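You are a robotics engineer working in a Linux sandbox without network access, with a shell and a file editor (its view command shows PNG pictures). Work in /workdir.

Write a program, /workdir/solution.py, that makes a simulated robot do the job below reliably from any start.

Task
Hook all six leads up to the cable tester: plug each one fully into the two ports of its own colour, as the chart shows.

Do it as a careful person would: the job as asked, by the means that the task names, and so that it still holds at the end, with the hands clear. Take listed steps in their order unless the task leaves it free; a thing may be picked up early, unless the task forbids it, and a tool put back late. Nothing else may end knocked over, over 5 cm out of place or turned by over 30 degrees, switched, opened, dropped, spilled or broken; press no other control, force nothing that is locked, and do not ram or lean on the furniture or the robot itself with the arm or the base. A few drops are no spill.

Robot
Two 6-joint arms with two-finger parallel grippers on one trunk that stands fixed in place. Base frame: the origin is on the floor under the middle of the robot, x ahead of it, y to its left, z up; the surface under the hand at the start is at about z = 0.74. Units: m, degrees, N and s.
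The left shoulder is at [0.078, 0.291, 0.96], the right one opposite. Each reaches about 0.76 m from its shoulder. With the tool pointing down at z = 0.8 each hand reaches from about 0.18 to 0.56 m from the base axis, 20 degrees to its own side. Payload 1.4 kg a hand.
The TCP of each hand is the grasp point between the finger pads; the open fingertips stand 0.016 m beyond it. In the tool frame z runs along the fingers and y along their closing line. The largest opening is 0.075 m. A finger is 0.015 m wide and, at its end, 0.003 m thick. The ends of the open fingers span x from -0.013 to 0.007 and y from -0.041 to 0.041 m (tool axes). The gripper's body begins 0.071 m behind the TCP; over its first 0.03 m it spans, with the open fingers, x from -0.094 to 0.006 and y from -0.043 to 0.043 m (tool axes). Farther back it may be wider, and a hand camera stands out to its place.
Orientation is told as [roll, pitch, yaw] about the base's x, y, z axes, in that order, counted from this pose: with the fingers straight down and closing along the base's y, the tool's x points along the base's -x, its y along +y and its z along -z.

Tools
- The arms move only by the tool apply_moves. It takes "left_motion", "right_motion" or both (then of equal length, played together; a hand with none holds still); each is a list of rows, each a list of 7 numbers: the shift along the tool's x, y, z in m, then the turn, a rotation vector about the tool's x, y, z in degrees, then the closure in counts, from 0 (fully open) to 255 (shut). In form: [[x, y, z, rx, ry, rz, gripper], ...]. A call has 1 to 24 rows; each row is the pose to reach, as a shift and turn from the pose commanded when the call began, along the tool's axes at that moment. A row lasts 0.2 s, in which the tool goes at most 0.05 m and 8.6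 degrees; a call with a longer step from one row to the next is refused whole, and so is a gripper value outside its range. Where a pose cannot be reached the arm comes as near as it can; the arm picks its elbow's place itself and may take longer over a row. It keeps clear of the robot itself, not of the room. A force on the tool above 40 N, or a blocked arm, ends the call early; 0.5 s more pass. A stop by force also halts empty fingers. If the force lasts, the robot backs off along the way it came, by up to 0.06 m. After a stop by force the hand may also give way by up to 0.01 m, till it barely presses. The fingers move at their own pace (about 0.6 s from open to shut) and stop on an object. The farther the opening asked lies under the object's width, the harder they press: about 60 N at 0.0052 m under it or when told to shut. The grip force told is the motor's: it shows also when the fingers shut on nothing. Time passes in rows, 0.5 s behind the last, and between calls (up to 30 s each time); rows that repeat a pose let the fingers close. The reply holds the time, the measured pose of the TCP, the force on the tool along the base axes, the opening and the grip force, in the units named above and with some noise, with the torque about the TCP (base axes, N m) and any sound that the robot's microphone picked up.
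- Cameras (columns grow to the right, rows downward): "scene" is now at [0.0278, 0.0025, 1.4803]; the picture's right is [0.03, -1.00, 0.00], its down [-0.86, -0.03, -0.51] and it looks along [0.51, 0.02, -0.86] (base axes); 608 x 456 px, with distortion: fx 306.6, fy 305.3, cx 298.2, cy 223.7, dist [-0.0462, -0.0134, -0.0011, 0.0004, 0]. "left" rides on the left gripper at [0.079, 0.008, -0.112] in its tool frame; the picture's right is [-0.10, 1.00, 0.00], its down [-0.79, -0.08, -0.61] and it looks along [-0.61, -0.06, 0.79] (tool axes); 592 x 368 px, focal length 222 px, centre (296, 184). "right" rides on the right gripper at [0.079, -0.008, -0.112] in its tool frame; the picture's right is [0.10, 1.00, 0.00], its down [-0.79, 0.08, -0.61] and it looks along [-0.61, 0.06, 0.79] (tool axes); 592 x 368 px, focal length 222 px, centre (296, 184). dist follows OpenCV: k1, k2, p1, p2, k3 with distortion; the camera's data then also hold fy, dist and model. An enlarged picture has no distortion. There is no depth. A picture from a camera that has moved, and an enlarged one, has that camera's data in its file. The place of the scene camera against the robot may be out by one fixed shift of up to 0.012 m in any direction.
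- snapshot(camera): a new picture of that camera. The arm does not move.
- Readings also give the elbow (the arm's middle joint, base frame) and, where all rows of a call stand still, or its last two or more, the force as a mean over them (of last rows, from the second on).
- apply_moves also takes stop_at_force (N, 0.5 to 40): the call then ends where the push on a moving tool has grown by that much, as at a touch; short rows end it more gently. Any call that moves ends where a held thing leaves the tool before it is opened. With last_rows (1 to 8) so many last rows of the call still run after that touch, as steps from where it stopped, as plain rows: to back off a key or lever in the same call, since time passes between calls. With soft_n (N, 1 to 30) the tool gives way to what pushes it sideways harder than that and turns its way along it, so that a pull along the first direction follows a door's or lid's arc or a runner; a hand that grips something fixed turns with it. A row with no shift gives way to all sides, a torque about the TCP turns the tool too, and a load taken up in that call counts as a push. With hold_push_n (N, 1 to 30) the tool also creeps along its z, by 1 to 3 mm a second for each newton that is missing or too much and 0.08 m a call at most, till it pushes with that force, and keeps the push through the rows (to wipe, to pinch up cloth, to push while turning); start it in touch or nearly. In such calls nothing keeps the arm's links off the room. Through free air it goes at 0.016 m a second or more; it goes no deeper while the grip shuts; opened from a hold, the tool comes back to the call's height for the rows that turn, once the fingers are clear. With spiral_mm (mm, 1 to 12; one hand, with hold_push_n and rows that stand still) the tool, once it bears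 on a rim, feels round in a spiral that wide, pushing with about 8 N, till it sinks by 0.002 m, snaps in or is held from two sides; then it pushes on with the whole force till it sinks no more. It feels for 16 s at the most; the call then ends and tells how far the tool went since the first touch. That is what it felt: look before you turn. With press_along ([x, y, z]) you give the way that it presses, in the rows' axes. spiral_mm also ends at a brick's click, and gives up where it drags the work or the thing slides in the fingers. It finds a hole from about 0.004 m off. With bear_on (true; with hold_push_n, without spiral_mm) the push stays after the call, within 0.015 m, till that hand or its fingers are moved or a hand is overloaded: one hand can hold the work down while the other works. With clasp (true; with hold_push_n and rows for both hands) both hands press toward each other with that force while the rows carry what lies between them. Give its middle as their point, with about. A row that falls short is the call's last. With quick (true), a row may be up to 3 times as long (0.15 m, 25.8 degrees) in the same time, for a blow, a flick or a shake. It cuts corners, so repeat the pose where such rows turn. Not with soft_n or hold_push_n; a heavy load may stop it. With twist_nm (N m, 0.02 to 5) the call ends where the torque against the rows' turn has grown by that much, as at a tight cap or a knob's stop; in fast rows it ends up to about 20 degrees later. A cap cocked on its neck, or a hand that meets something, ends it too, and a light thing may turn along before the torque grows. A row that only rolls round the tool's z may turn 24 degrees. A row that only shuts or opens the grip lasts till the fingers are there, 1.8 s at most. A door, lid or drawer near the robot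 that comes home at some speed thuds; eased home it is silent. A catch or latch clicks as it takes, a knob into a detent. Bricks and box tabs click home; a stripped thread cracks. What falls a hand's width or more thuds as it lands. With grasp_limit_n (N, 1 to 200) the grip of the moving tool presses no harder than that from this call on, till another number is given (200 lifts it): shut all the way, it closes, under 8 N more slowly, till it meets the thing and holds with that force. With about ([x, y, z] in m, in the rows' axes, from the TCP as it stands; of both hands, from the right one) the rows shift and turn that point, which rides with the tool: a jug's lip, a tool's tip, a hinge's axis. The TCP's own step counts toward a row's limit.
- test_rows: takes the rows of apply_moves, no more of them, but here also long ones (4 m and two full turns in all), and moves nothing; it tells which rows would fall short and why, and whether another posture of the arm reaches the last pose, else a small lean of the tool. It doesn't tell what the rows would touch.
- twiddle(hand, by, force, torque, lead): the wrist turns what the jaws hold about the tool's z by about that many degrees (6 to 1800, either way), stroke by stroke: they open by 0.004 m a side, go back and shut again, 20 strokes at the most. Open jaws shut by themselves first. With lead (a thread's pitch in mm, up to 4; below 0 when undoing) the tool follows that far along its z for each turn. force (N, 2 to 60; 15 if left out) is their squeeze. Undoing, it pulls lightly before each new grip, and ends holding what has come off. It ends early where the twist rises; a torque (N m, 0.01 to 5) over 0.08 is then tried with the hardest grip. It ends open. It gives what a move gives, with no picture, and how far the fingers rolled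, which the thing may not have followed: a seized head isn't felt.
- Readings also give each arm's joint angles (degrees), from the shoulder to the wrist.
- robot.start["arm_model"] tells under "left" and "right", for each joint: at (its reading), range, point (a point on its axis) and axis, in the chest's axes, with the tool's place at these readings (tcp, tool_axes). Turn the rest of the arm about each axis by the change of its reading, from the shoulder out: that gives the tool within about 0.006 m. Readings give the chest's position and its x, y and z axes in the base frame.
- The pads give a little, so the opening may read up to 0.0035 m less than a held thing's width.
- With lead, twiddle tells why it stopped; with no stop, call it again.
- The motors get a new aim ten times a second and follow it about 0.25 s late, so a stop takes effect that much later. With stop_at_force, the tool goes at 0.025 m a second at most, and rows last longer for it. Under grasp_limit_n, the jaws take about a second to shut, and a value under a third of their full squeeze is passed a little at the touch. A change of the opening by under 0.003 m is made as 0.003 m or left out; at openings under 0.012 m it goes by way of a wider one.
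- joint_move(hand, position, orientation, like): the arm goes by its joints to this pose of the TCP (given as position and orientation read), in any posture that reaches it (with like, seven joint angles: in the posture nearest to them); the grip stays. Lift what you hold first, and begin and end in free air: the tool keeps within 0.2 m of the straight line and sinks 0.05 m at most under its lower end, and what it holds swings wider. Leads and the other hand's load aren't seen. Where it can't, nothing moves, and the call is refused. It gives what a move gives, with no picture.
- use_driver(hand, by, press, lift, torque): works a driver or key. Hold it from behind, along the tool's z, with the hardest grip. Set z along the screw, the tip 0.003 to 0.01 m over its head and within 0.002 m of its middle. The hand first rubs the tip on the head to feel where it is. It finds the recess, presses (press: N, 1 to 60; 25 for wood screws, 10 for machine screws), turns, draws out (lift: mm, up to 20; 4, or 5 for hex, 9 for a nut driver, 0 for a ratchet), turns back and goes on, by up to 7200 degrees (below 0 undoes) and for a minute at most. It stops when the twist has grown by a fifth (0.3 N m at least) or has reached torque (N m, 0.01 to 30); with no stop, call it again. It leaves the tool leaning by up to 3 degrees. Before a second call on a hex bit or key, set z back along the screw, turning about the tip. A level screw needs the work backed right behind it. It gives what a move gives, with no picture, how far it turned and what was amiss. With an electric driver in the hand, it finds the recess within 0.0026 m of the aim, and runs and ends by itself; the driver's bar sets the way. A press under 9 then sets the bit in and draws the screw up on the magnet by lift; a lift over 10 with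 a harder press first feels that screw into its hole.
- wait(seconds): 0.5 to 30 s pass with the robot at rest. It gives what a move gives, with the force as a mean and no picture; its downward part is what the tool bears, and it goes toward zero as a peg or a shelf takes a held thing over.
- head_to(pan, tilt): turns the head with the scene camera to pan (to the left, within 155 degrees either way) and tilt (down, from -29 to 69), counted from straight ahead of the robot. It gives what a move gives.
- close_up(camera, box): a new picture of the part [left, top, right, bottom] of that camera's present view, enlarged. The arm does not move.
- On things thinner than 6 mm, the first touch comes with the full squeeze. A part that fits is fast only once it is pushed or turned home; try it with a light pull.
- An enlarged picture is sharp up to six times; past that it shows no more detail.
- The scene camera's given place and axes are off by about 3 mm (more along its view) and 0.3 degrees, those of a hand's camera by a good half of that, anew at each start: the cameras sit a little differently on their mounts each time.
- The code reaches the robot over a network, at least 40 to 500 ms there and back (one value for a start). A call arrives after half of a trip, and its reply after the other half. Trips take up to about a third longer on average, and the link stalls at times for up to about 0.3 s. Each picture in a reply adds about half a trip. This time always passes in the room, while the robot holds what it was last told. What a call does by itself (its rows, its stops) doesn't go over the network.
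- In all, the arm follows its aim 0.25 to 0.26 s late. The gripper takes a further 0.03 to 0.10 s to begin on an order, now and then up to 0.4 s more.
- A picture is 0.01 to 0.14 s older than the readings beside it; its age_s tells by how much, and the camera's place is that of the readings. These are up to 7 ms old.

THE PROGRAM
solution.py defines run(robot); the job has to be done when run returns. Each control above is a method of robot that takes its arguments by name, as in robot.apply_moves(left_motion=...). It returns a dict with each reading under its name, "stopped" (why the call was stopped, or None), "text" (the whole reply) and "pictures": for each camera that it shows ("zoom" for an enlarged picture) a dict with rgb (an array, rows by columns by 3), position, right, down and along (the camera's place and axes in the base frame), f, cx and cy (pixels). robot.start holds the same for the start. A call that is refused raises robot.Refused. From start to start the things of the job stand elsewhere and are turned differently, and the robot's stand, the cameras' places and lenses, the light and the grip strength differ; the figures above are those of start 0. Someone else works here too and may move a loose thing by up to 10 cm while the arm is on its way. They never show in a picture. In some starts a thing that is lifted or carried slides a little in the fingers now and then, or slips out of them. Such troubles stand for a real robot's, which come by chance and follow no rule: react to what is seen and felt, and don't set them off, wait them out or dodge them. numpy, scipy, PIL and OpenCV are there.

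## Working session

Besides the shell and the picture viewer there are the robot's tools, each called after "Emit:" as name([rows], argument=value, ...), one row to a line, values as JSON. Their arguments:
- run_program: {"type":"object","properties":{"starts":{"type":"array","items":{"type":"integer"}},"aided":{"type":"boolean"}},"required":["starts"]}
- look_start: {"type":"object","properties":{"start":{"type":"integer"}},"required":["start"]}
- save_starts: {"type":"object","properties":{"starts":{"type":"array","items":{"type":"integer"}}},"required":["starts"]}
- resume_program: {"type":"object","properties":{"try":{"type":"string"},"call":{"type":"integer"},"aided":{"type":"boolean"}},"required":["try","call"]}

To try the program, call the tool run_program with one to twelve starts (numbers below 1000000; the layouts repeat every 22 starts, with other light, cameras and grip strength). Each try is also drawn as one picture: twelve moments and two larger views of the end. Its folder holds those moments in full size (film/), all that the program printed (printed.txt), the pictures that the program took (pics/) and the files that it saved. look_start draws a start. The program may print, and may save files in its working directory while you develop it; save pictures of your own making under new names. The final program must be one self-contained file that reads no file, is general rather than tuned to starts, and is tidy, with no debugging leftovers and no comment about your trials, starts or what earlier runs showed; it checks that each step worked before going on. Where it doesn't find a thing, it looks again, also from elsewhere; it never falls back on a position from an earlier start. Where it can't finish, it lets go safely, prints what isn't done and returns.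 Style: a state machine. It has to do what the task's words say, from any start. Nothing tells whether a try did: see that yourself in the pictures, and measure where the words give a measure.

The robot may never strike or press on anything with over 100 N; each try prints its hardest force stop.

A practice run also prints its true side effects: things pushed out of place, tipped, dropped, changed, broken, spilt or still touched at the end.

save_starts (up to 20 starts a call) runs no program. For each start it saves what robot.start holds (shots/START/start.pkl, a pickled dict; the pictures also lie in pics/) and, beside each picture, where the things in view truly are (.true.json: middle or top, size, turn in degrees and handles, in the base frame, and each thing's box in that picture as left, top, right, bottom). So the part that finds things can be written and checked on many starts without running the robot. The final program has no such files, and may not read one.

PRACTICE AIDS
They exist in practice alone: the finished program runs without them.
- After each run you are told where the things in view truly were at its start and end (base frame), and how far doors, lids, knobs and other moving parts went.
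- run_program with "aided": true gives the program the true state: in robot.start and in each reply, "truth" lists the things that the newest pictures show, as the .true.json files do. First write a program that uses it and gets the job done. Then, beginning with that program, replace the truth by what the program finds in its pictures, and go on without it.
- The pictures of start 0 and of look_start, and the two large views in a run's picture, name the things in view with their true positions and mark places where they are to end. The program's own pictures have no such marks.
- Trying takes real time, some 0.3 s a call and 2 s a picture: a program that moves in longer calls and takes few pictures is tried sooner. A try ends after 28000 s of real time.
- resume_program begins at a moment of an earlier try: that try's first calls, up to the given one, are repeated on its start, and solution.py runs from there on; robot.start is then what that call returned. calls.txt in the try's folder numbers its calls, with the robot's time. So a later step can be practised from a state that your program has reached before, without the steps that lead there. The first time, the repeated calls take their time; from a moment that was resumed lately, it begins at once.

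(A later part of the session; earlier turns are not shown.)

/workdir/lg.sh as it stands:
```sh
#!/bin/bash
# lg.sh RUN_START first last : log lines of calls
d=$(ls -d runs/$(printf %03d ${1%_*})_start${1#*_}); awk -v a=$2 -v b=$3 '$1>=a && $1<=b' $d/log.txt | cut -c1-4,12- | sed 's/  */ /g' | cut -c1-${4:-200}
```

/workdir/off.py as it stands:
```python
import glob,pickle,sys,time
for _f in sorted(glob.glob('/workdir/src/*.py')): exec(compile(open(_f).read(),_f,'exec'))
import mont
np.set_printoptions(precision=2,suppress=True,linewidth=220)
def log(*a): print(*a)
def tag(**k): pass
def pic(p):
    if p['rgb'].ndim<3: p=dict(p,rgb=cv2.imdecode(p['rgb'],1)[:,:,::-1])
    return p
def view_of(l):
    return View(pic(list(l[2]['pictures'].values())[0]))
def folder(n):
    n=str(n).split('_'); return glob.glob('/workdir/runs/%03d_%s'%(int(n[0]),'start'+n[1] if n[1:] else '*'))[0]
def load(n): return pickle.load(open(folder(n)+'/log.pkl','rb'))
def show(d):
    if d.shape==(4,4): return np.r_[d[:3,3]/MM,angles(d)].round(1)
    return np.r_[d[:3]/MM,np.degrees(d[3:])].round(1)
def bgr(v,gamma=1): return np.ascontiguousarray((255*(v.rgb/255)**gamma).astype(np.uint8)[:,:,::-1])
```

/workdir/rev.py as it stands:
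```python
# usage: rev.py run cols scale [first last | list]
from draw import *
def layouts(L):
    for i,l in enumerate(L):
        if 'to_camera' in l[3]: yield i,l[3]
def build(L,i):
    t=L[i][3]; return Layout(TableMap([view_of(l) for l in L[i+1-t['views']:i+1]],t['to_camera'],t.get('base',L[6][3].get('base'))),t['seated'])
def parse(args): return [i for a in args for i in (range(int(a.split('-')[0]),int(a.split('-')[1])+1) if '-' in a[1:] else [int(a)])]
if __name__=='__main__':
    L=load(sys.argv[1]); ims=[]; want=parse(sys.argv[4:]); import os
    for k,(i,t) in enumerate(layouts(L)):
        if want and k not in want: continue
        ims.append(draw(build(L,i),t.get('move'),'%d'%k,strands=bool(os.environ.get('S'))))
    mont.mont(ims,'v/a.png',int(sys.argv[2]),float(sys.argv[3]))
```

```bash
cd /workdir && grep -E "=====|ranks|sight|shut" runs/021_start31/log.txt | sed -n 30,110p | cut -c1-200; python3 rv.py 3 1 21_31:10,12,13,14,15,16 2>&1 | tail -3; cat rv.py
```

```text
 261  293.9   sight [-0.3  1.7 -2.2 -0.1 -0.9 -1.8] 1.00
 264  298.1   shut [ 4.2  1.6  1.8  0.8 -1.5 -0.3] width 15.50 16.00
 288  322.4   ranks gre-S 2.5 bla-S! 5.0 yel-R 6.0 bla-R 12.0 yel-S 12.1
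 288  322.4 ===== 8 green SEND left PLUG [ -96.  -126.5   11.5] [-0.  0.] 
 294  332.1   sight [-0.2 -0.5 -1.5 -0.1  0.6  0.5] 0.86
 297  336.0   shut [ 3.4 -1.4  0.8 -0.4 -0.6  0.3] width 12.00 13.00
 321  360.1   ranks bla-S! 5.0 yel-R 6.0 bla-R 12.0 yel-S 12.1
 321  360.1 ===== 9 black SEND right TUG [-140.9 -243.1  -17. ] [  0. -24.] [-236.5 -213.9  -17. ]
 328  371.2   shut [ 0.  -0.   3.1  0.1 -0.1  0. ] width 1.50 21.00
 337  380.1   ranks yel-R 6.0 bla-S 6.4 bla-R 12.0 yel-S 12.1
 337  380.1 ===== 10 yellow RETURN left LIFT [-131.1  316.8  -25.5] [-0.  0.] [-230.    96.   -46.8]
 342  386.1   sight [ 3.6  0.4 -1.3 -0.1  1.  -1.9] 0.97
 345  390.1   shut [-1.3  2.4 -1.6 -0.1  0.9  0.2] width 11.00 12.00
 356  403.9   ranks yel-S 0.6 yel-R 6.3 bla-S 6.4 bla-R 12.0
 356  403.9 ===== 11 yellow SEND left PLUG [-82.  378.9  38.5] [-0.  0.] 
 361  410.3   sight [ 2.1 -1.3  0.2  0.1  1.3 -0.2] 1.00
 364  415.0   shut [ 0.5  0.4 -0.5  0.1 -0.2  0. ] width 11.00 12.00
 384  435.8   ranks yel-R 1.9 bla-S 6.4 bla-R 12.0
 384  435.8 ===== 12 yellow RETURN left LIFT [-227.6   50.   -98.5] [-0.  0.] [-230.    12.   -62.4]
 390  445.8   sight [ 0.6  3.1 -1.6 -0.1  1.5  0.3] 0.97
 393  450.0   shut [ 0.6 -0.1 -1.5 -0.1  0.  -0. ] width 11.00 12.00
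 404  462.8   ranks yel-R 1.9 bla-S 6.4 bla-R 12.0
 404  462.8 ===== 13 yellow RETURN left LIFT [-229.1    9.5  -93. ] [-0.  0.] [-215.    24.   -61.1]
 409  470.4   sight [ 1.5  2.7 -2.3 -0.1  1.5 -1.1] 1.00
 412  474.5   shut [-0.3 -0.8 -1.2 -0.   0.1  0.1] width 10.70 12.00
 423  487.1   ranks yel-R 1.9 bla-S 6.4 bla-R 12.0
 423  487.1 ===== 14 yellow RETURN left LIFT [-213.3   18.2  -88.5] [-0.  0.] [-230.    36.   -64.6]
 428  494.4   sight [ 2.4  2.2 -1.8 -0.   1.6 -1.2] 1.00
 431  498.7   shut [-0.1  0.1 -0.5 -0.1  0.   0.1] width 10.70 12.00
 442  511.3   ranks yel-R 1.9 bla-S 6.4 bla-R 12.0
 442  511.3 ===== 15 yellow RETURN left LIFT [-228.4   29.2  -96. ] [-0.  0.] [-215.    12.   -60.1]
 447  518.6   sight [ 2.5  3.  -2.4  0.   1.5 -0.5] 0.97
 450  522.8   shut [ 1.2  1.3 -0.8  0.3 -0.1 -0.1] width 10.70 12.00
 461  535.8   ranks yel-R 1.9 bla-S 6.4 bla-R 12.0
 461  535.8 ===== 16 yellow RETURN left LIFT [-215.5   10.2  -90. ] [-0.  0.] [-215.    36.   -62.3]
 466  543.6   sight [ 3.4  2.7 -2.3 -0.1  1.4 -0.2] 0.99
 469  547.9   shut [ 0.7  1.1 -0.7  0.3 -0.3 -0.1] width 10.70 12.00
 480  560.1   ranks yel-R 1.9 bla-S 6.4 bla-R 12.0
 480  560.1 ===== 17 yellow RETURN left LIFT [-216.7   30.5  -91.5] [-0.  0.] [-230.    48.   -65.8]
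 485  567.5   sight [ 3.9  2.6 -2.1  0.1  1.4 -1.7] 0.99
 488  571.8   shut [ 1.4  0.2 -0.8  0.1 -0.2 -0.2] width 10.70 12.00
 499  584.0   ranks yel-R 1.9 bla-S 6.4 bla-R 12.0
 499  584.0 ===== 18 yellow RETURN left LIFT [-230.4   40.2  -97.5] [-0.  0.] [-230.     0.   -61.5]
 504  591.5   sight [ 2.   3.2 -2.4 -0.   1.5  0.2] 0.97
 507  595.9   shut [ 0.9  0.6 -0.7 -0.  -0.1  0.2] width 10.70 12.00
 518  609.0   ranks yel-R 1.9 bla-S 6.4 bla-R 12.0
 518  609.0 ===== 19 yellow RETURN left LIFT [-232.3   -0.8  -94.5] [-0.  0.] [-215.    12.   -60.1]
 523  616.4   sight [ 1.8  3.2 -2.5  0.   1.6  0.5] 0.97
 526  620.9   shut [ 0.4  2.   1.3  0.5 -0.1  0.1] width 10.70 12.00
 537  634.0   ranks yel-R 1.9 bla-S 6.4 bla-R 12.0
 537  634.0 ===== 20 yellow RETURN left LIFT [-215.6    9.   -88.5] [-0.  0.] [-230.    24.   -63.4]
 542  642.2   sight [ 2.9  3.1 -2.2  0.   1.4 -0.6] 1.00
 545  646.3   shut [-0.6  0.1 -0.9  0.1  0.  -0.2] width 10.70 12.00
 556  658.5   ranks yel-R 1.9 bla-S 6.4 bla-R 12.0
 556  658.5 ===== 21 yellow RETURN left LIFT [-230.2   18.   -96. ] [-0.  0.] [-230.  -24.  -60.]
 561  666.1   sight [ 1.5  3.3 -2.2 -0.   1.8  0.2] 1.00
 564  670.4   shut [ 0.1 -0.1 -0.7 -0.  -0.  -0.1] width 10.70 12.00
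 575  683.1   ranks yel-R 1.9 bla-S 6.4 bla-R 12.0
 575  683.1 ===== 22 yellow RETURN left LIFT [-231.8  -26.   -93. ] [-0.  0.] [-230.   -48.   -58.8]
 580  690.5   sight [ 0.6  2.6 -2.5  0.1  1.6 -0.2] 1.00
 583  695.0   shut [ 0.5  0.  -1.  -0.1 -0.  -0.1] width 10.70 12.00
 594  708.5   ranks yel-R 1.9 bla-S 6.4 bla-R 12.0
 594  708.5 ===== 23 yellow RETURN left LIFT [-233.9  -49.   -96. ] [-0.  0.] [-230.   -72.   -58.1]
 599  715.9   sight [ 1.5  2.8 -2.6  0.   1.4 -0.8] 1.00
 602  720.2   shut [ 1.5  1.7  0.5  0.3 -0.3 -0.1] width 10.70 12.00
 613  733.5   ranks yel-R 1.9 bla-S 6.4 bla-R 12.0
 613  733.5 ===== 24 yellow RETURN left LIFT [-232.3  -69.5  -94.5] [-0.  0.] [-230.   -48.   -58.8]
 618  740.8   sight [ 2.1  3.  -2.2  0.   1.4 -0.1] 1.00
 621  745.1   shut [ 0.3  0.4 -0.   0.2 -0.1  0. ] width 10.70 12.00
 632  758.1   ranks yel-R 1.9 bla-S 6.4 bla-R 12.0
 632  758.1 ===== 25 yellow RETURN left LIFT [-232.8  -47.8  -93. ] [-0.  0.] [-230.  -24.  -60.]
 637  765.6   sight [ 1.9  3.  -2.1 -0.   1.3 -0.8] 0.96
 640  769.5   shut [-0.1 -0.3 -1.8 -0.  -0.  -0.3] width 10.70 12.00
 651  782.6   ranks yel-R 1.9 bla-S 6.4 bla-R 12.0
 651  782.6 ===== 26 yellow RETURN left LIFT [-230.6  -26.   -93. ] [-0.  0.] [-230.   -48.   -58.8]
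 656  790.1   sight [ 1.9  3.1 -2.2  0.   1.6 -0.1] 1.00
 659  794.6   shut [ 0.2 -0.4  0.4 -0.1 -0.  -0.1] width 10.70 12.00
 670  807.2   ranks yel-R 1.9 bla-S 6.4 bla-R 12.0
 670  807.2 ===== 27 yellow RETURN left LIFT [-231.8  -48.5  -93. ] [-0.  0.] [-230.   -72.   -58.1]
 675  814.5   sight [ 1.7  3.  -2.3  0.1  1.6 -0.9] 0.96
 678  819.0   shut [ 0.2 -0.9 -0.8 -0.  -0.2 -0.2] width 10.70 12.00
# rv.py cols scale RUN:idx,idx ...
from rev import *
import os
ims=[]
for a in sys.argv[3:]:
    r,idx=a.split(':'); L=load(r); ls=list(layouts(L)); n=-1; by={}
    for i,t in ls:
        mv=t.get('move') or next((l[3]['move'] for l in L[i+1:i+14] if 'move' in l[3] and 'to_camera' not in l[3]),None)
        by[n+1]=(i,t,mv); n+=mv is not None
    for k in parse(idx.split(',')):
        if k in by: i,t,mv=by[k]; ims.append(draw(build(L,i),mv,'%s:%d'%(r,k),strands=bool(os.environ.get('S'))))
mont.mont(ims,'v/a.png',int(sys.argv[1]),float(sys.argv[2]))
```

View /workdir/v/a.png

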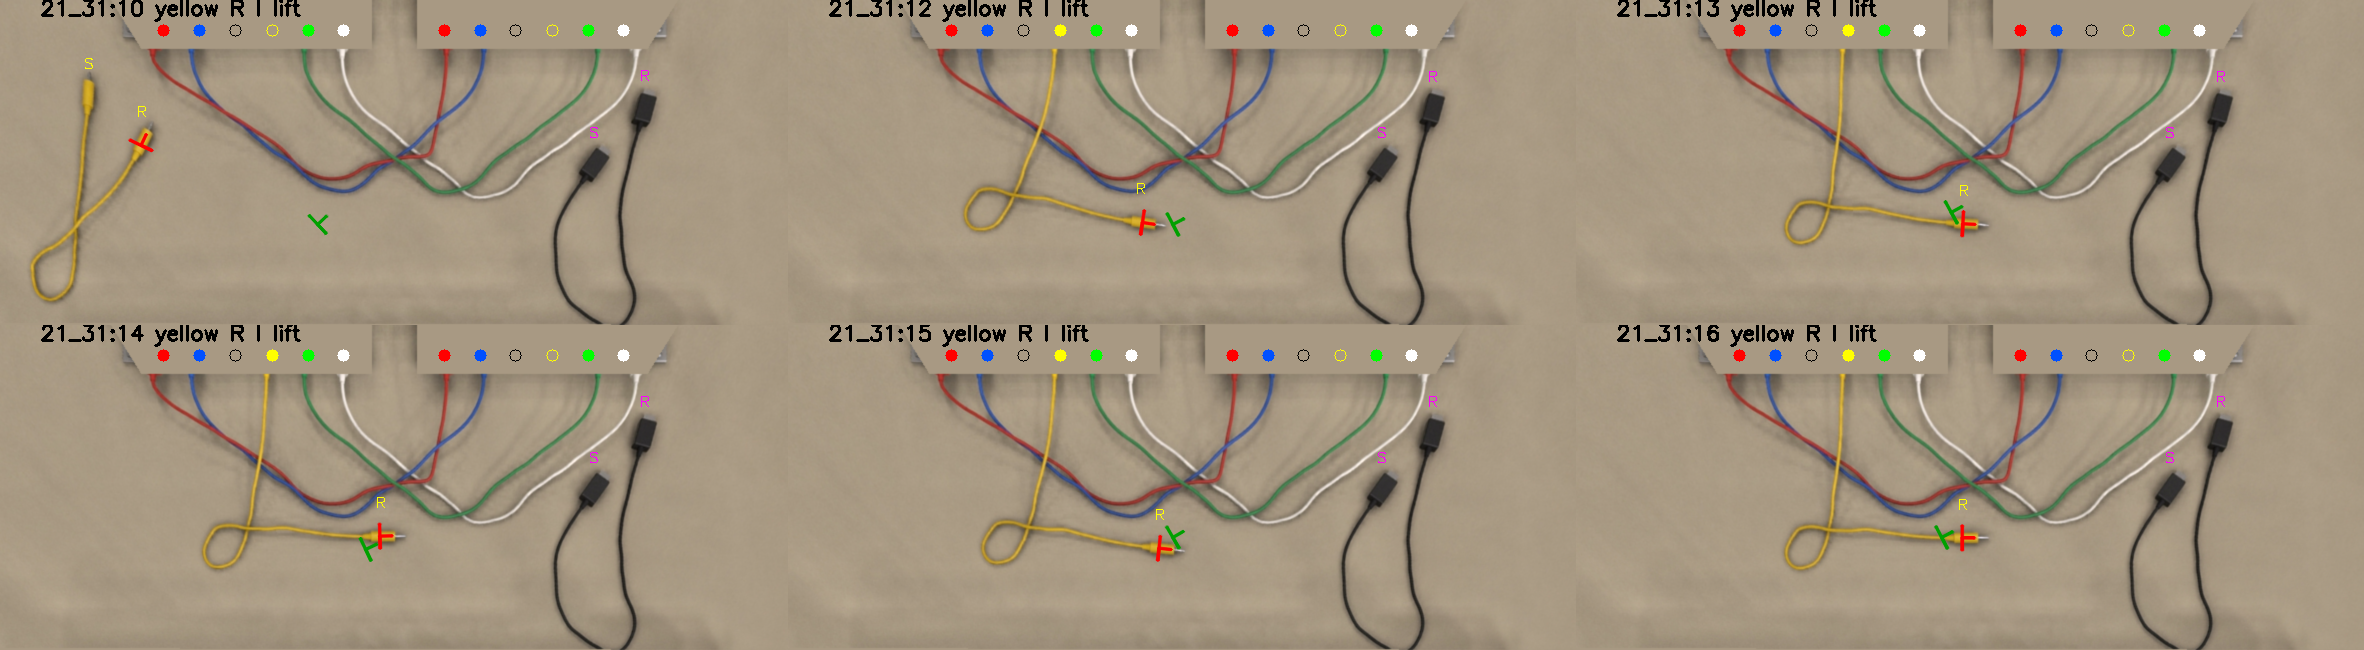

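```bash
cd /workdir && ./lg.sh 021_start27 134 150 190; echo; ./lg.sh 021_start24 199 275 170
```

```text
ls: cannot access 'runs/017_startstart27': No such file or directory
awk: fatal: cannot open file `/log.txt' for reading: No such file or directory
ls: cannot access 'runs/017_startstart24': No such file or directory
awk: fatal: cannot open file `/log.txt' for reading: No such file or directory
```

```bash
cd /workdir && cat lg.sh; ./lg.sh 21_27 134 150 220; echo; ./lg.sh 21_24 199 262 170
```

```text
#!/bin/bash
# lg.sh RUN_START first last : log lines of calls
d=$(ls -d runs/$(printf %03d ${1%_*})_start${1#*_}); awk -v a=$2 -v b=$3 '$1>=a && $1<=b' $d/log.txt | cut -c1-4,12- | sed 's/  */ /g' | cut -c1-${4:-200}
 134 ranks whi-S 0.9 whi-R 0.9 red-S 1.4 blu-R 2.5 gre-S 2.8 yel-R 6.0 bla-S 6.0 yel-S 12.1 bla-R 12.1
 134 ===== 4 white SEND left PEEL [-296.1 208.1 34.5] [ 40. 180.] [-296. 60. 90.]
 137 look failed 0 [-294.7 209.9 70.7 0.4 39.4 -145.1]
 139 look failed 0 [-296.7 214.4 23.6 -1.6 39.6 -146.7]
 140 >> ["stopped in row 4 (left hand): the force on the tool passed its limit at 72 N (the readings are from after the stop) (hand on the robot's body); the commanded pose is now the measured one"]
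 141 >> ["stopped in row 3 (left hand): the force on the tool changed by as much as was asked (hand on the robot's body); the commanded pose now lies on the row's line, as far along as the tool got"]
 142 >> ["stopped in row 3 (left hand): the force on the tool changed by as much as was asked (hand on the robot's body); the commanded pose now lies on the row's line, as far along as the tool got"]
 143 shut [-13.3 -5.9 21.7 -1.1 -1.1 -1.8] width 0.00 14.00
 144 FAILED in take_cable

 199 ranks whi-R 1.4 blu-R 2.5 gre-S 2.5 yel-R 6.0 bla-S 6.1 yel-S 12.1 bla-R 12.1
 199 ===== 6 white RETURN right PLUG [-76.7 6.7 -7. ] [-0. 0.] 
 204 sight [ 1.7 1. -1. 0.2 0.8 0.5] 0.93
 207 shut [ 1. 0.8 -0.5 0.1 -0.1 0.3] width 12.40 14.00
 210 gauge [17.8 0.1 5.9 0.2 -0.5 -0.1] change [-0.1 0.9 -0.7] 0.72
 210 clearance 7.78
 213 miss [-1.9 1.82 -2.17] sag [ 0. -0.01 -0.43 0.1 -0.03 0.1 ]
 215 miss [ 1.51 0.13 -0.23] sag [-0.06 -0.17 -0.28 0.23 -0.15 -0.24]
 217 press to 4.0 f 3 tip [ 4.23 0.24 -0.47] [-1.5, 1.1, -1.1]
 219 press to 9.2 f 5 tip [ 9.08 0.34 -0.04] [-6.3, 1.4, -3.2]
 221 press to 14.1 f 5 tip [15.05 0.29 -0.12] [-8.1, 1.6, 1.1]
 223 press to 20.1 f 5 tip [18.17 0.26 -0.24] [-12.1, 3.4, 5.0]
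 225 press to 26.2 f 20 tip [28.67 0.23 0.52] [-4.3, 0.6, 3.4]
 226 >> ['stopped in row 7 (right hand): the arm was blocked; the commanded pose is now the measured one']
 227 press to 29.7 f 26 tip [30.3 0.32 0.05] [-2.2, -0.4, 1.5]
 228 >> ['stopped in row 9 (right hand): the arm was blocked; the commanded pose is now the measured one']
 229 press to 31.3 f 32 tip [30.21 0.2 -0.09] [-3.5, 0.1, -4.3]
 230 >> ['stopped in row 8 (right hand): the arm was blocked; the commanded pose is now the measured one']
 231 press to 31.2 f 34 tip [30.19 0.23 0.09] [-3.1, 0.7, -3.8]
 232 >> ['stopped in row 8 (right hand): the arm was blocked; the commanded pose is now the measured one']
 233 press to 31.2 f 34 tip [30.22 0.23 0.12] [-4.3, 0.8, -1.0]
 234 WITHDRAW
 236 press to 25.2 f -1 tip [30.1 0.37 0.49] [10.5, -1.4, -10.6]
 238 press to 25.1 f -2 tip [30.03 0.37 0.57] [9.4, -0.7, -11.5]
 240 press to 25.0 f -2 tip [29.83 0.38 0.81] [14.3, -1.9, -14.6]
 242 press to 24.8 f -2 tip [28.49 0.34 0.39] [7.5, -0.1, -11.3]
 244 press to 23.5 f -2 tip [22. 0.37 -0.68] [0.9, 1.9, -3.2]
 246 press to 17.0 f -2 tip [22.04 0.44 -0.27] [8.8, -0.7, -7.3]
 248 press to 17.0 f -2 tip [21.91 0.53 0.54] [9.4, -1.2, -9.9]
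 250 press to 16.9 f -2 tip [21.66 0.52 0.64] [5.4, 1.1, -8.1]
 251 >> ['heard: pop']
 252 press to 16.7 f -2 tip [ -0.16 2.57 -10.95] [-5.4, 1.8, -1.5]
 256 gauge [ 17.6 0. 11.1 -0. -14.3 -0.3] change [ -0.2 5.2 -13.8] 0.37
 256 clearance 0.00
 256 FAILED in gauge
 256 put back [-65. -96. 2.5 0. 0. -28.8]
```

```bash
cd /workdir && ./lg.sh 21_28 172 370 150 | grep -v -E "ranks|miss|clearance"; python3 rv.py 3 0.85 21_28:5,6,8,9,11,13,15,17,20,25,29,33
```

```text
 172 drag cost 1.11 2
 172 ===== 5 red SEND right TUG [-60.2 -26.4 -17. ] [-0. 0.] [-89.4 -33.1 -17. ]
 179 shut [ 2.2 2.1 2.8 0.4 -0.8 -0.2] width 2.20 18.00
 188 ===== 6 red SEND left PLUG [-52.6 -40.8 -24.5] [-0. 0.] 
 193 sight [-0.3 -0.7 -0.2 0.8 2.4 -0.9] 0.86
 195 >> ["stopped in row 8 (left hand): the force on the tool changed by as much as was asked; the commanded pose now lies on the row's line, as far a
 196 >> ["stopped in row 8 (left hand): the force on the tool changed by as much as was asked; the commanded pose now lies on the row's line, as far a
 197 shut [ 5. -13.6 12.6 -2.9 -1.8 -1.7] width 0.00 18.00
 197 FAILED in take_plug
 204 ===== 7 red SEND left PLUG [-51.5 -41.2 -25.5] [-0. 0.] 
 209 sight [ 1.1 -0.5 -0.5 -0. 2.6 -1.6] 0.89
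 211 >> ["stopped in row 9 (left hand): the force on the tool changed by as much as was asked; the commanded pose now lies on the row's line, as far a
 212 >> ["stopped in row 6 (left hand): the force on the tool changed by as much as was asked; the commanded pose now lies on the row's line, as far a
 213 shut [ 4. -13.5 15.3 -2.6 -1.3 -2. ] width 0.00 18.00
 213 FAILED in take_plug
 220 ===== 8 blue RETURN left LIFT [-68.3 191.4 -7. ] [-0. 0.] [-140. 96. -46.3]
 225 sight [ 0.5 -0.9 -1.3 -0.4 1.1 -2.3] 0.90
 228 shut [ 0.2 0.4 -0.7 -0.1 -0.2 0.3] width 15.10 16.00
 239 ===== 9 blue RETURN right PLUG [-140.8 95.9 -47. ] [-0. 24.] 
 244 sight [ 2.9 1. -2.4 -0.1 -0.6 -2.3] 0.88
 246 >> ["stopped in row 4 (right hand): the force on the tool changed by as much as was asked; the commanded pose now lies on the row's line, as far 
 247 shut [ 7.3 -0.3 0.5 -0.3 -0.7 -0.4] width 15.10 16.00
 250 gauge [ 9.2 0.1 0.9 -0.3 9.5 -0.5] change [-3.3 -3.1 9.2] 0.60
 257 press to 4.0 f 3 tip [3.47 0.48 0.03] [-8.4, -0.8, 1.8]
 259 press to 11.5 f 20 tip [ 8.85 -0.04 -6.19] [3.0, 2.2, -5.5]
 260 WITHDRAW
 262 look False 258 [ 0.9 -4.6 -3.3 -0.2 0.4 -0.3]
 262 press to 3.9 f -1 tip [ 8.89 -0.07 -5.87] [20.7, 3.7, -19.8]
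 264 press to 3.9 f -2 tip [-4.67 -0.54 -7.96] [1.0, -0.5, -2.4]
 268 gauge [ 8.6 0.1 0.9 -0.9 11. -0.3] change [-0.6 -0.2 1.5] 0.61
 268 FAILED in gauge
 268 put back [-170. 60. 2.5 0. 0. -49.7]
 279 ===== 10 green SEND left PLUG [ -59. -171.3 -23. ] [-0. 0.] 
 284 sight [ 0.6 0.2 -0.7 -0. 1.1 -0.2] 0.97
 287 shut [ 2.2 -1. 0.7 -0.2 -0.5 -0. ] width 11.20 13.00
 290 gauge [18.1 -0. 5.8 0.1 -0.3 -0.2] change [ 1.3 2.6 -0.8] 0.67
 295 press to 4.0 f 3 tip [ 2.09 -0.7 -1.22] [-6.4, 1.5, 0.5]
 297 press to 7.1 f 5 tip [ 2.33 -0.41 -1.26] [-8.4, 1.0, 4.1]
 299 press to 7.3 f 8 tip [ 4.86 -0.16 -0.4 ] [-14.8, 3.6, 2.0]
 300 >> ['heard: snap']
 301 press to 8.0 f 20 tip [ 9.76 -0.11 -0.13] [-4.1, 1.5, 1.7]
 309 ===== 11 blue RETURN right PLUG [-175. 69.1 -51.5] [-0. 12.] 
 314 sight [ 1.4 0.5 -2.1 0.1 -0.2 -0. ] 0.98
 317 shut [-0.4 0.6 -0.7 0.1 -0.2 0.2] width 15.10 16.00
 320 gauge [18.7 0.1 -2.1 -0. 16.4 -0.1] change [-0.8 -7.3 16.4] 0.49
 320 FAILED in gauge
 320 put back [-170. 48. 2.5 0. 0. -49.2]
 331 drag cost 0.77 2
 331 ===== 12 white RETURN left TUG [-61.6 14. 50. ] [-0. 0.] [-120.7 24.4 50. ]
 339 shut [ 2.3 -2.3 3.1 -0.5 -1.3 -0.5] width 1.80 14.00
 348 ===== 13 blue RETURN right PLUG [-170.9 47.8 -50. ] [-0. 0.] 
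 353 sight [ 1.6 0.2 -2.1 0.7 -0.1 -0.3] 0.93
 356 shut [-0.1 1.5 -0.3 0.4 0.1 -0.1] width 15.10 16.00
 359 gauge [19.1 0.1 -2.1 -0.3 16. -0.2] change [-0.1 -7. 16.2] 0.58
 359 FAILED in gauge
 359 put back [-65. 12. 2.5 0. 0. -29.8]
 370 drag cost 0.55 26
 370 ===== 14 red SEND right TUG [-181.7 -1.9 4.5] [20. 0.] [-241.5 -6.6 4.5]
```

View /workdir/v/a.png

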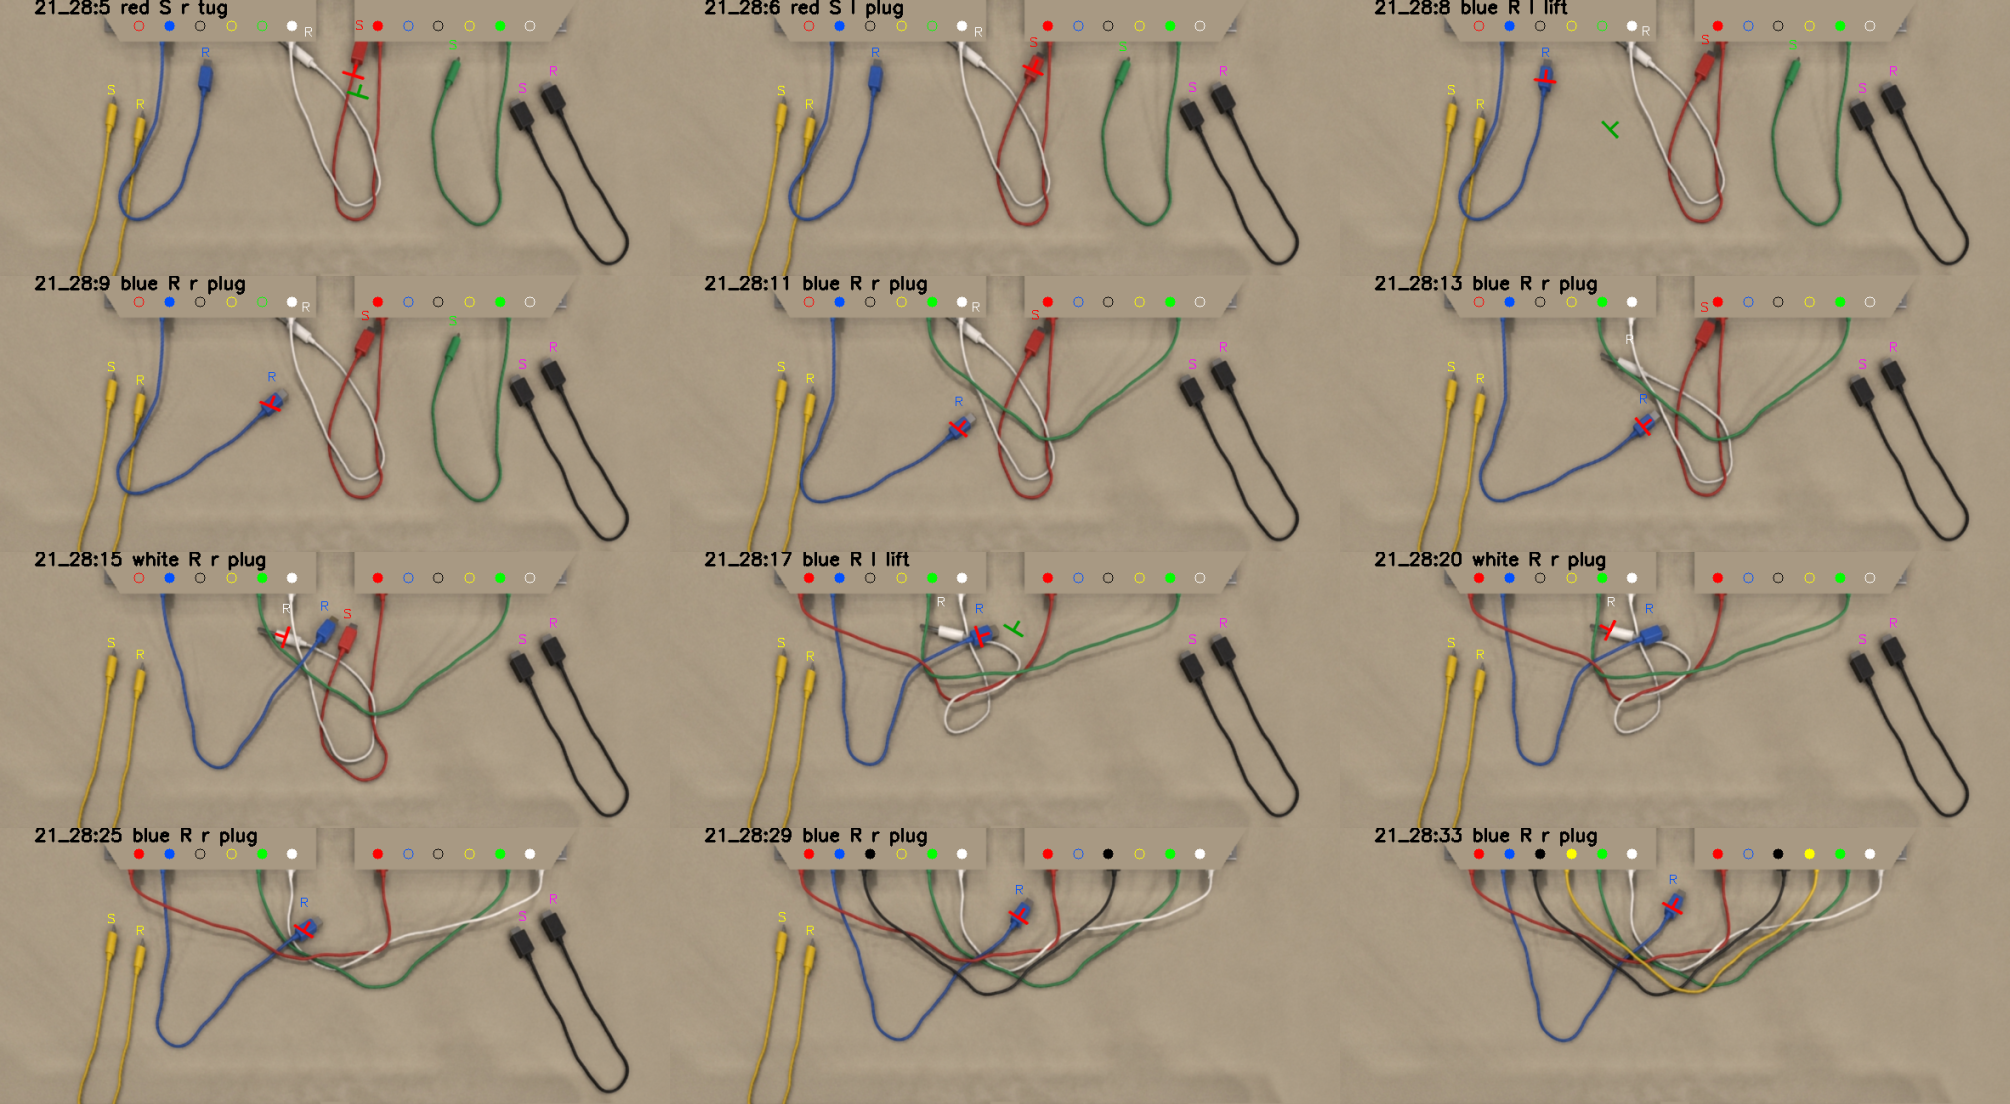

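```bash
cd /workdir && cat t4.py; cat src/40_plug.py; grep -n "gauge" runs/021_start28/log.txt | grep -v FAILED | cut -c1-130 | tail -22
```

```text
from off import *
L=load(sys.argv[1]); ims=[]
for i in map(int,sys.argv[2:]):
    l=L[i]; v=view_of(l); m=l[3]['mount']; H=l[3].get('fit',l[3]['guess']); S=Silhouette(l[3]['colour'])
    im=bgr(v,.7)
    for p in S.rim(v,inv(m)@H)[1][::2]: cv2.circle(im,tuple(p.round().astype(int)),1,(255,0,255),-1)
    im=np.ascontiguousarray(im[::-1,::-1][30:-30,135:-135]); cv2.putText(im,str(i),(4,22),0,.7,(0,255,255),2); ims.append(im)
mont.mont(ims,'v/a.png',5,1)
# --------------------------------------------------------------------------
# A plug's pose from its outline in a hand camera's picture
# --------------------------------------------------------------------------

def inside(polygon, pixels, margin):
    hull = cv2.convexHull(polygon.astype(np.float32))
    return np.array([cv2.pointPolygonTest(hull, (float(x), float(y)), True) > -margin for x, y in pixels])


class Silhouette:
    """The outline of a plug's body."""

    def __init__(self, colour, kinds=PLUGS):
        self.colour, self.kind = colour, kinds[colour]

    def rim(self, view, to_camera):
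        """Model points spread evenly along the outline, their pixels and outward normals."""
        pixels = view.project(apply(to_camera, self.kind.body))
        hull = cv2.convexHull(pixels.astype(np.float32), returnPoints=False)[:, 0]
        hull = np.r_[hull, hull[0]]
        sides = np.diff(pixels[hull], axis=0)
        run = np.r_[0, np.cumsum(np.linalg.norm(sides, axis=1))]
        places = (np.arange(96) + 0.5) / 96 * run[-1]
        points = np.stack([np.interp(places, run, column) for column in self.kind.body[hull].T], 1)
        way = unit(sides[np.searchsorted(run, places) - 1])
        pixels = view.project(apply(to_camera, points))
        tail = np.vstack([self.kind.sleeve, self.kind.sleeve - [0.015, 0, 0]])
        free = ~inside(view.project(apply(to_camera, tail)), pixels, 2)
        return points[free], pixels[free], np.c_[way[:, 1], -way[:, 0]][free]

    def contrast(self, inner, outer):
        """How much two colours look like the plug and something else next to it, from 0 to 1."""
        if self.colour not in ("black", "white"):
            return np.maximum(hue_likeness(inner, self.colour, PALE) - hue_likeness(outer, self.colour, PALE), 0)
        inner, outer = log_colour(inner), log_colour(outer)
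        step = (outer - inner).max(-1) if self.colour == "black" else (inner - outer).max(-1)
        return ramp(step, 0.05, 0.45) * (1 - ramp(np.ptp(inner, axis=-1), 0.25, 0.4))

    def find(self, view, to_camera, reach):
        points, pixels, normals = self.rim(view, to_camera)
        along = np.arange(-reach - 3, reach + 3.01, 0.5)
        profile = sample(view.rgb, pixels[:, None] + along[None, :, None] * normals[:, None])
        end = len(along) - 6
        inner, outer = (sum(profile[:, 6 + k:end + k] for k in side * np.array([2, 3, 4, 5])) / 4 for side in (-1, 1))
        sharp = np.linalg.norm(log_colour(inner) - log_colour(outer), axis=-1)
        score = self.contrast(inner, outer)
        keep = np.flatnonzero((score.max(1) > 0.3) & view.holds(pixels, 4))
        best = (score * sharp).argmax(1)[keep]
        place = along[best + 6] + edge_centres(profile[keep[:, None], best[:, None] + np.arange(13)])
        return Edges(view, points[keep], pixels[keep] + place[:, None] * normals[keep], normals[keep],
                     score.max(1)[keep])

    def search(self, view, to_camera, guess, grid):
        """The best of the poses made by shifting and turning the guess about the plug's middle, and its score."""
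        points, _, normals = self.rim(view, to_camera @ guess)
        choices = guess @ pose(self.kind.middle) @ grid @ pose(-self.kind.middle)
        pixels = view.project_each(to_camera @ choices, points)
        lengths = np.linalg.norm(pixels - np.roll(pixels, 1, axis=1), axis=2)
        lengths = np.minimum(lengths / np.median(lengths), 1.5)
        across = normals * 0.9 * MM * view.focal[0] / (to_camera @ guess)[2, 3]
        scores = (self.contrast(sample(view.rgb, pixels - across), sample(view.rgb, pixels + across)) * lengths).mean(1)
        best = np.argmax(scores - 6 * np.linalg.norm(grid[:, :3, 3], axis=1))
        return choices[best], scores[best]

    def fit(self, view, to_camera, guess, grid, doubt):
        """The plug's pose, and the share of its outline that the picture bears out."""
        start, _ = self.search(view, to_camera, guess, grid)
        plug, _, agreeing = fit_edges([view], self.find, lambda p: to_camera @ p, start, guess, doubt, (8, 5, 3, 2))
        tag(mount=inv(to_camera), guess=guess, fit=plug, colour=self.colour)
        return plug, len(agreeing) / len(self.rim(view, to_camera @ plug)[0])


108: 268  353.1   gauge [ 8.6  0.1  0.9 -0.9 11.  -0.3] change [-0.6 -0.2  1.5] 0.61
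116: 290  390.1   gauge [18.1 -0.   5.8  0.1 -0.3 -0.2] change [ 1.3  2.6 -0.8] 0.67
128: 320  429.1   gauge [18.7  0.1 -2.1 -0.  16.4 -0.1] change [-0.8 -7.3 16.4] 0.49
139: 359  489.0   gauge [19.1  0.1 -2.1 -0.3 16.  -0.2] change [-0.1 -7.  16.2] 0.58
162: 414  572.0   gauge [20.4 -0.4  6.5 -0.3 -1.6 -0.9] change [-0.1  0.8 -0.9] 0.63
230: 534  742.3   gauge [18.7  0.2  6.3 -0.  -0.2  0.4] change [-1.1  0.9 -0.3] 0.57
243: 566  783.5   gauge [15.6  0.  -0.6 -0.6 14.   0. ] change [-2.4 -7.1 14. ] 0.52
251: 582  802.4   gauge [15.5  0.1 -1.2  0.1 15.2 -0.1] change [ 0.  -0.6  1.2] 0.55
259: 598  821.3   gauge [15.5  0.1 -0.7  0.4 14.2 -0. ] change [-0.1  0.4 -0.9] 0.56
267: 614  840.3   gauge [15.8  0.1 -1.2  0.3 15.  -0.2] change [ 0.4 -0.4  0.7] 0.50
289: 668  915.2   gauge [18.   0.2  4.2  0.1  0.1  0.4] change [-0.3  0.2  1.2] 0.46
300: 696  955.0   gauge [19.8 -0.   4.7  0.2 -1.1  0.1] change [-1.6  1.1  0.2] 0.62
312: 726  992.7   gauge [15.3  0.1 -1.1  0.3 15.4 -0.1] change [-3.6 -5.7 15.5] 0.56
322: 744 1013.8   gauge [16.7  0.1 -2.4 -0.3 16.8 -0.7] change [ 1.7 -0.8  1.4] 0.67
330: 760 1032.9   gauge [16.5  0.1 -2.3 -0.6 16.8 -0.7] change [-0.1 -0.  -0. ] 0.69
338: 776 1052.1   gauge [16.6  0.1 -2.4 -0.5 16.8 -0.7] change [ 0.1 -0.   0. ] 0.70
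356: 830 1126.3   gauge [20.3 -0.1  4.1  0.1 -1.  -0.3] change [ 0.3  0.2 -0.9] 0.62
368: 860 1166.6   gauge [19.3  0.2  5.4  0.1 -0.3  0.5] change [ 1.1  0.3 -0.6] 0.65
379: 888 1203.4   gauge [19.6  0.2 -0.3 -0.4 13.8 -0.1] change [ 0.4 -5.7 14.2] 0.48
388: 906 1224.6   gauge [20.1  0.1 -2.1 -0.5 17.4 -0.3] change [ 0.9 -1.7  3.6] 0.67
395: 920 1241.2   gauge [19.5  0.1 -1.1 -0.2 16.2 -0.2] change [-0.8  0.8 -1.2] 0.69
402: 934 1257.9   gauge [18.9  0.1 -0.8  0.  16.5 -0.1] change [-0.7  0.1  0.3] 0.68
```

```bash
cd /workdir && python3 t4.py 21_28 250 268 320 359 566 726 744 888 934 $(grep "gauge \[" runs/021_start28/log.txt | sed -n 4p | awk '{print $1}'); ./lg.sh 21_28 555 600 150 | grep -v -E "ranks|clearance";  ./lg.sh 21_28 920 950 150 | grep -v -E "ranks|clearance"
```

```text
 555 ===== 25 blue RETURN right PLUG [-101.2 46.5 -57. ] [-0. 24.] 
 560 sight [ 1.7 0.9 -2. -0.9 7.1 3.3] 0.88
 563 shut [ 0.1 -0.8 -2.1 -0.1 0.1 0. ] width 15.50 16.00
 566 gauge [15.6 0. -0.6 -0.6 14. 0. ] change [-2.4 -7.1 14. ] 0.52
 569 miss [-1.86 2.76 -1.57] sag [ 0. -0.05 -0.17 0.01 0.01 -0.17]
 571 miss [ 0.94 -0.89 0.01] sag [ 0.04 -0.08 -0.02 -0.14 0.27 0.06]
 573 press to 4.0 f 3 tip [ 3.74 -0.59 -0.16] [-4.4, 0.5, 3.4]
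 575 press to 11.7 f 20 tip [ 3.98 -1.01 -6.99] [-2.3, 1.0, 1.2]
 576 WITHDRAW
 578 press to -1.0 f -1 tip [-6.8 -0.71 -5.32] [3.4, 1.5, -1.9]
 582 gauge [15.5 0.1 -1.2 0.1 15.2 -0.1] change [ 0. -0.6 1.2] 0.55
 585 miss [-0.03 1. -0.08] sag [ 0. -0.15 -0.02 0. -0.03 -0.11]
 587 miss [ 0.32 -0.14 -0.64] sag [ 0.09 -0.2 0.01 0. 0.27 -0.09]
 589 press to 4.0 f 3 tip [4.05 0.38 0.98] [-6.5, -2.2, 1.9]
 591 press to 12.0 f 20 tip [ 3.98 -1.2 -6.94] [-6.5, -0.6, 1.7]
 592 WITHDRAW
 594 press to -1.0 f -1 tip [-6.31 -0.96 -4.05] [3.1, 0.6, -1.6]
 598 gauge [15.5 0.1 -0.7 0.4 14.2 -0. ] change [-0.1 0.4 -0.9] 0.56
 920 gauge [19.5 0.1 -1.1 -0.2 16.2 -0.2] change [-0.8 0.8 -1.2] 0.69
 923 miss [ 0.3 0.65 -0.39] sag [ 0.03 -0.17 -0.12 0.09 0.22 -0.02]
 925 press to 4.0 f 3 tip [ 3.77 0.21 -0.09] [-6.5, -1.6, 1.6]
 927 press to 11.8 f 20 tip [ 9.93 -0.15 -5.09] [-4.0, -1.1, -0.2]
 928 WITHDRAW
 930 press to 4.9 f -1 tip [ 0.47 -0.67 -5.58] [2.0, 1.1, -2.0]
 934 gauge [18.9 0.1 -0.8 0. 16.5 -0.1] change [-0.7 0.1 0.3] 0.68
 937 miss [-0.3 0.75 -0.19] sag [ 0. -0.19 -0.08 -0.04 0.19 -0.09]
 939 press to 4.0 f 3 tip [ 3.38 -1.16 -1.51] [-7.3, -1.4, 3.0]
 941 press to 11.4 f 20 tip [ 9.38 -0.16 -4.19] [-0.8, 0.3, 1.9]
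 943 press to 13.0 f 26 tip [ 9.5 -0.15 -4.16] [0.0, 1.5, -1.7]
 944 >> ['heard: snap']
 945 press to 13.0 f 32 tip [15.46 -0.3 0.22] [-0.2, 0.3, -3.8]
```

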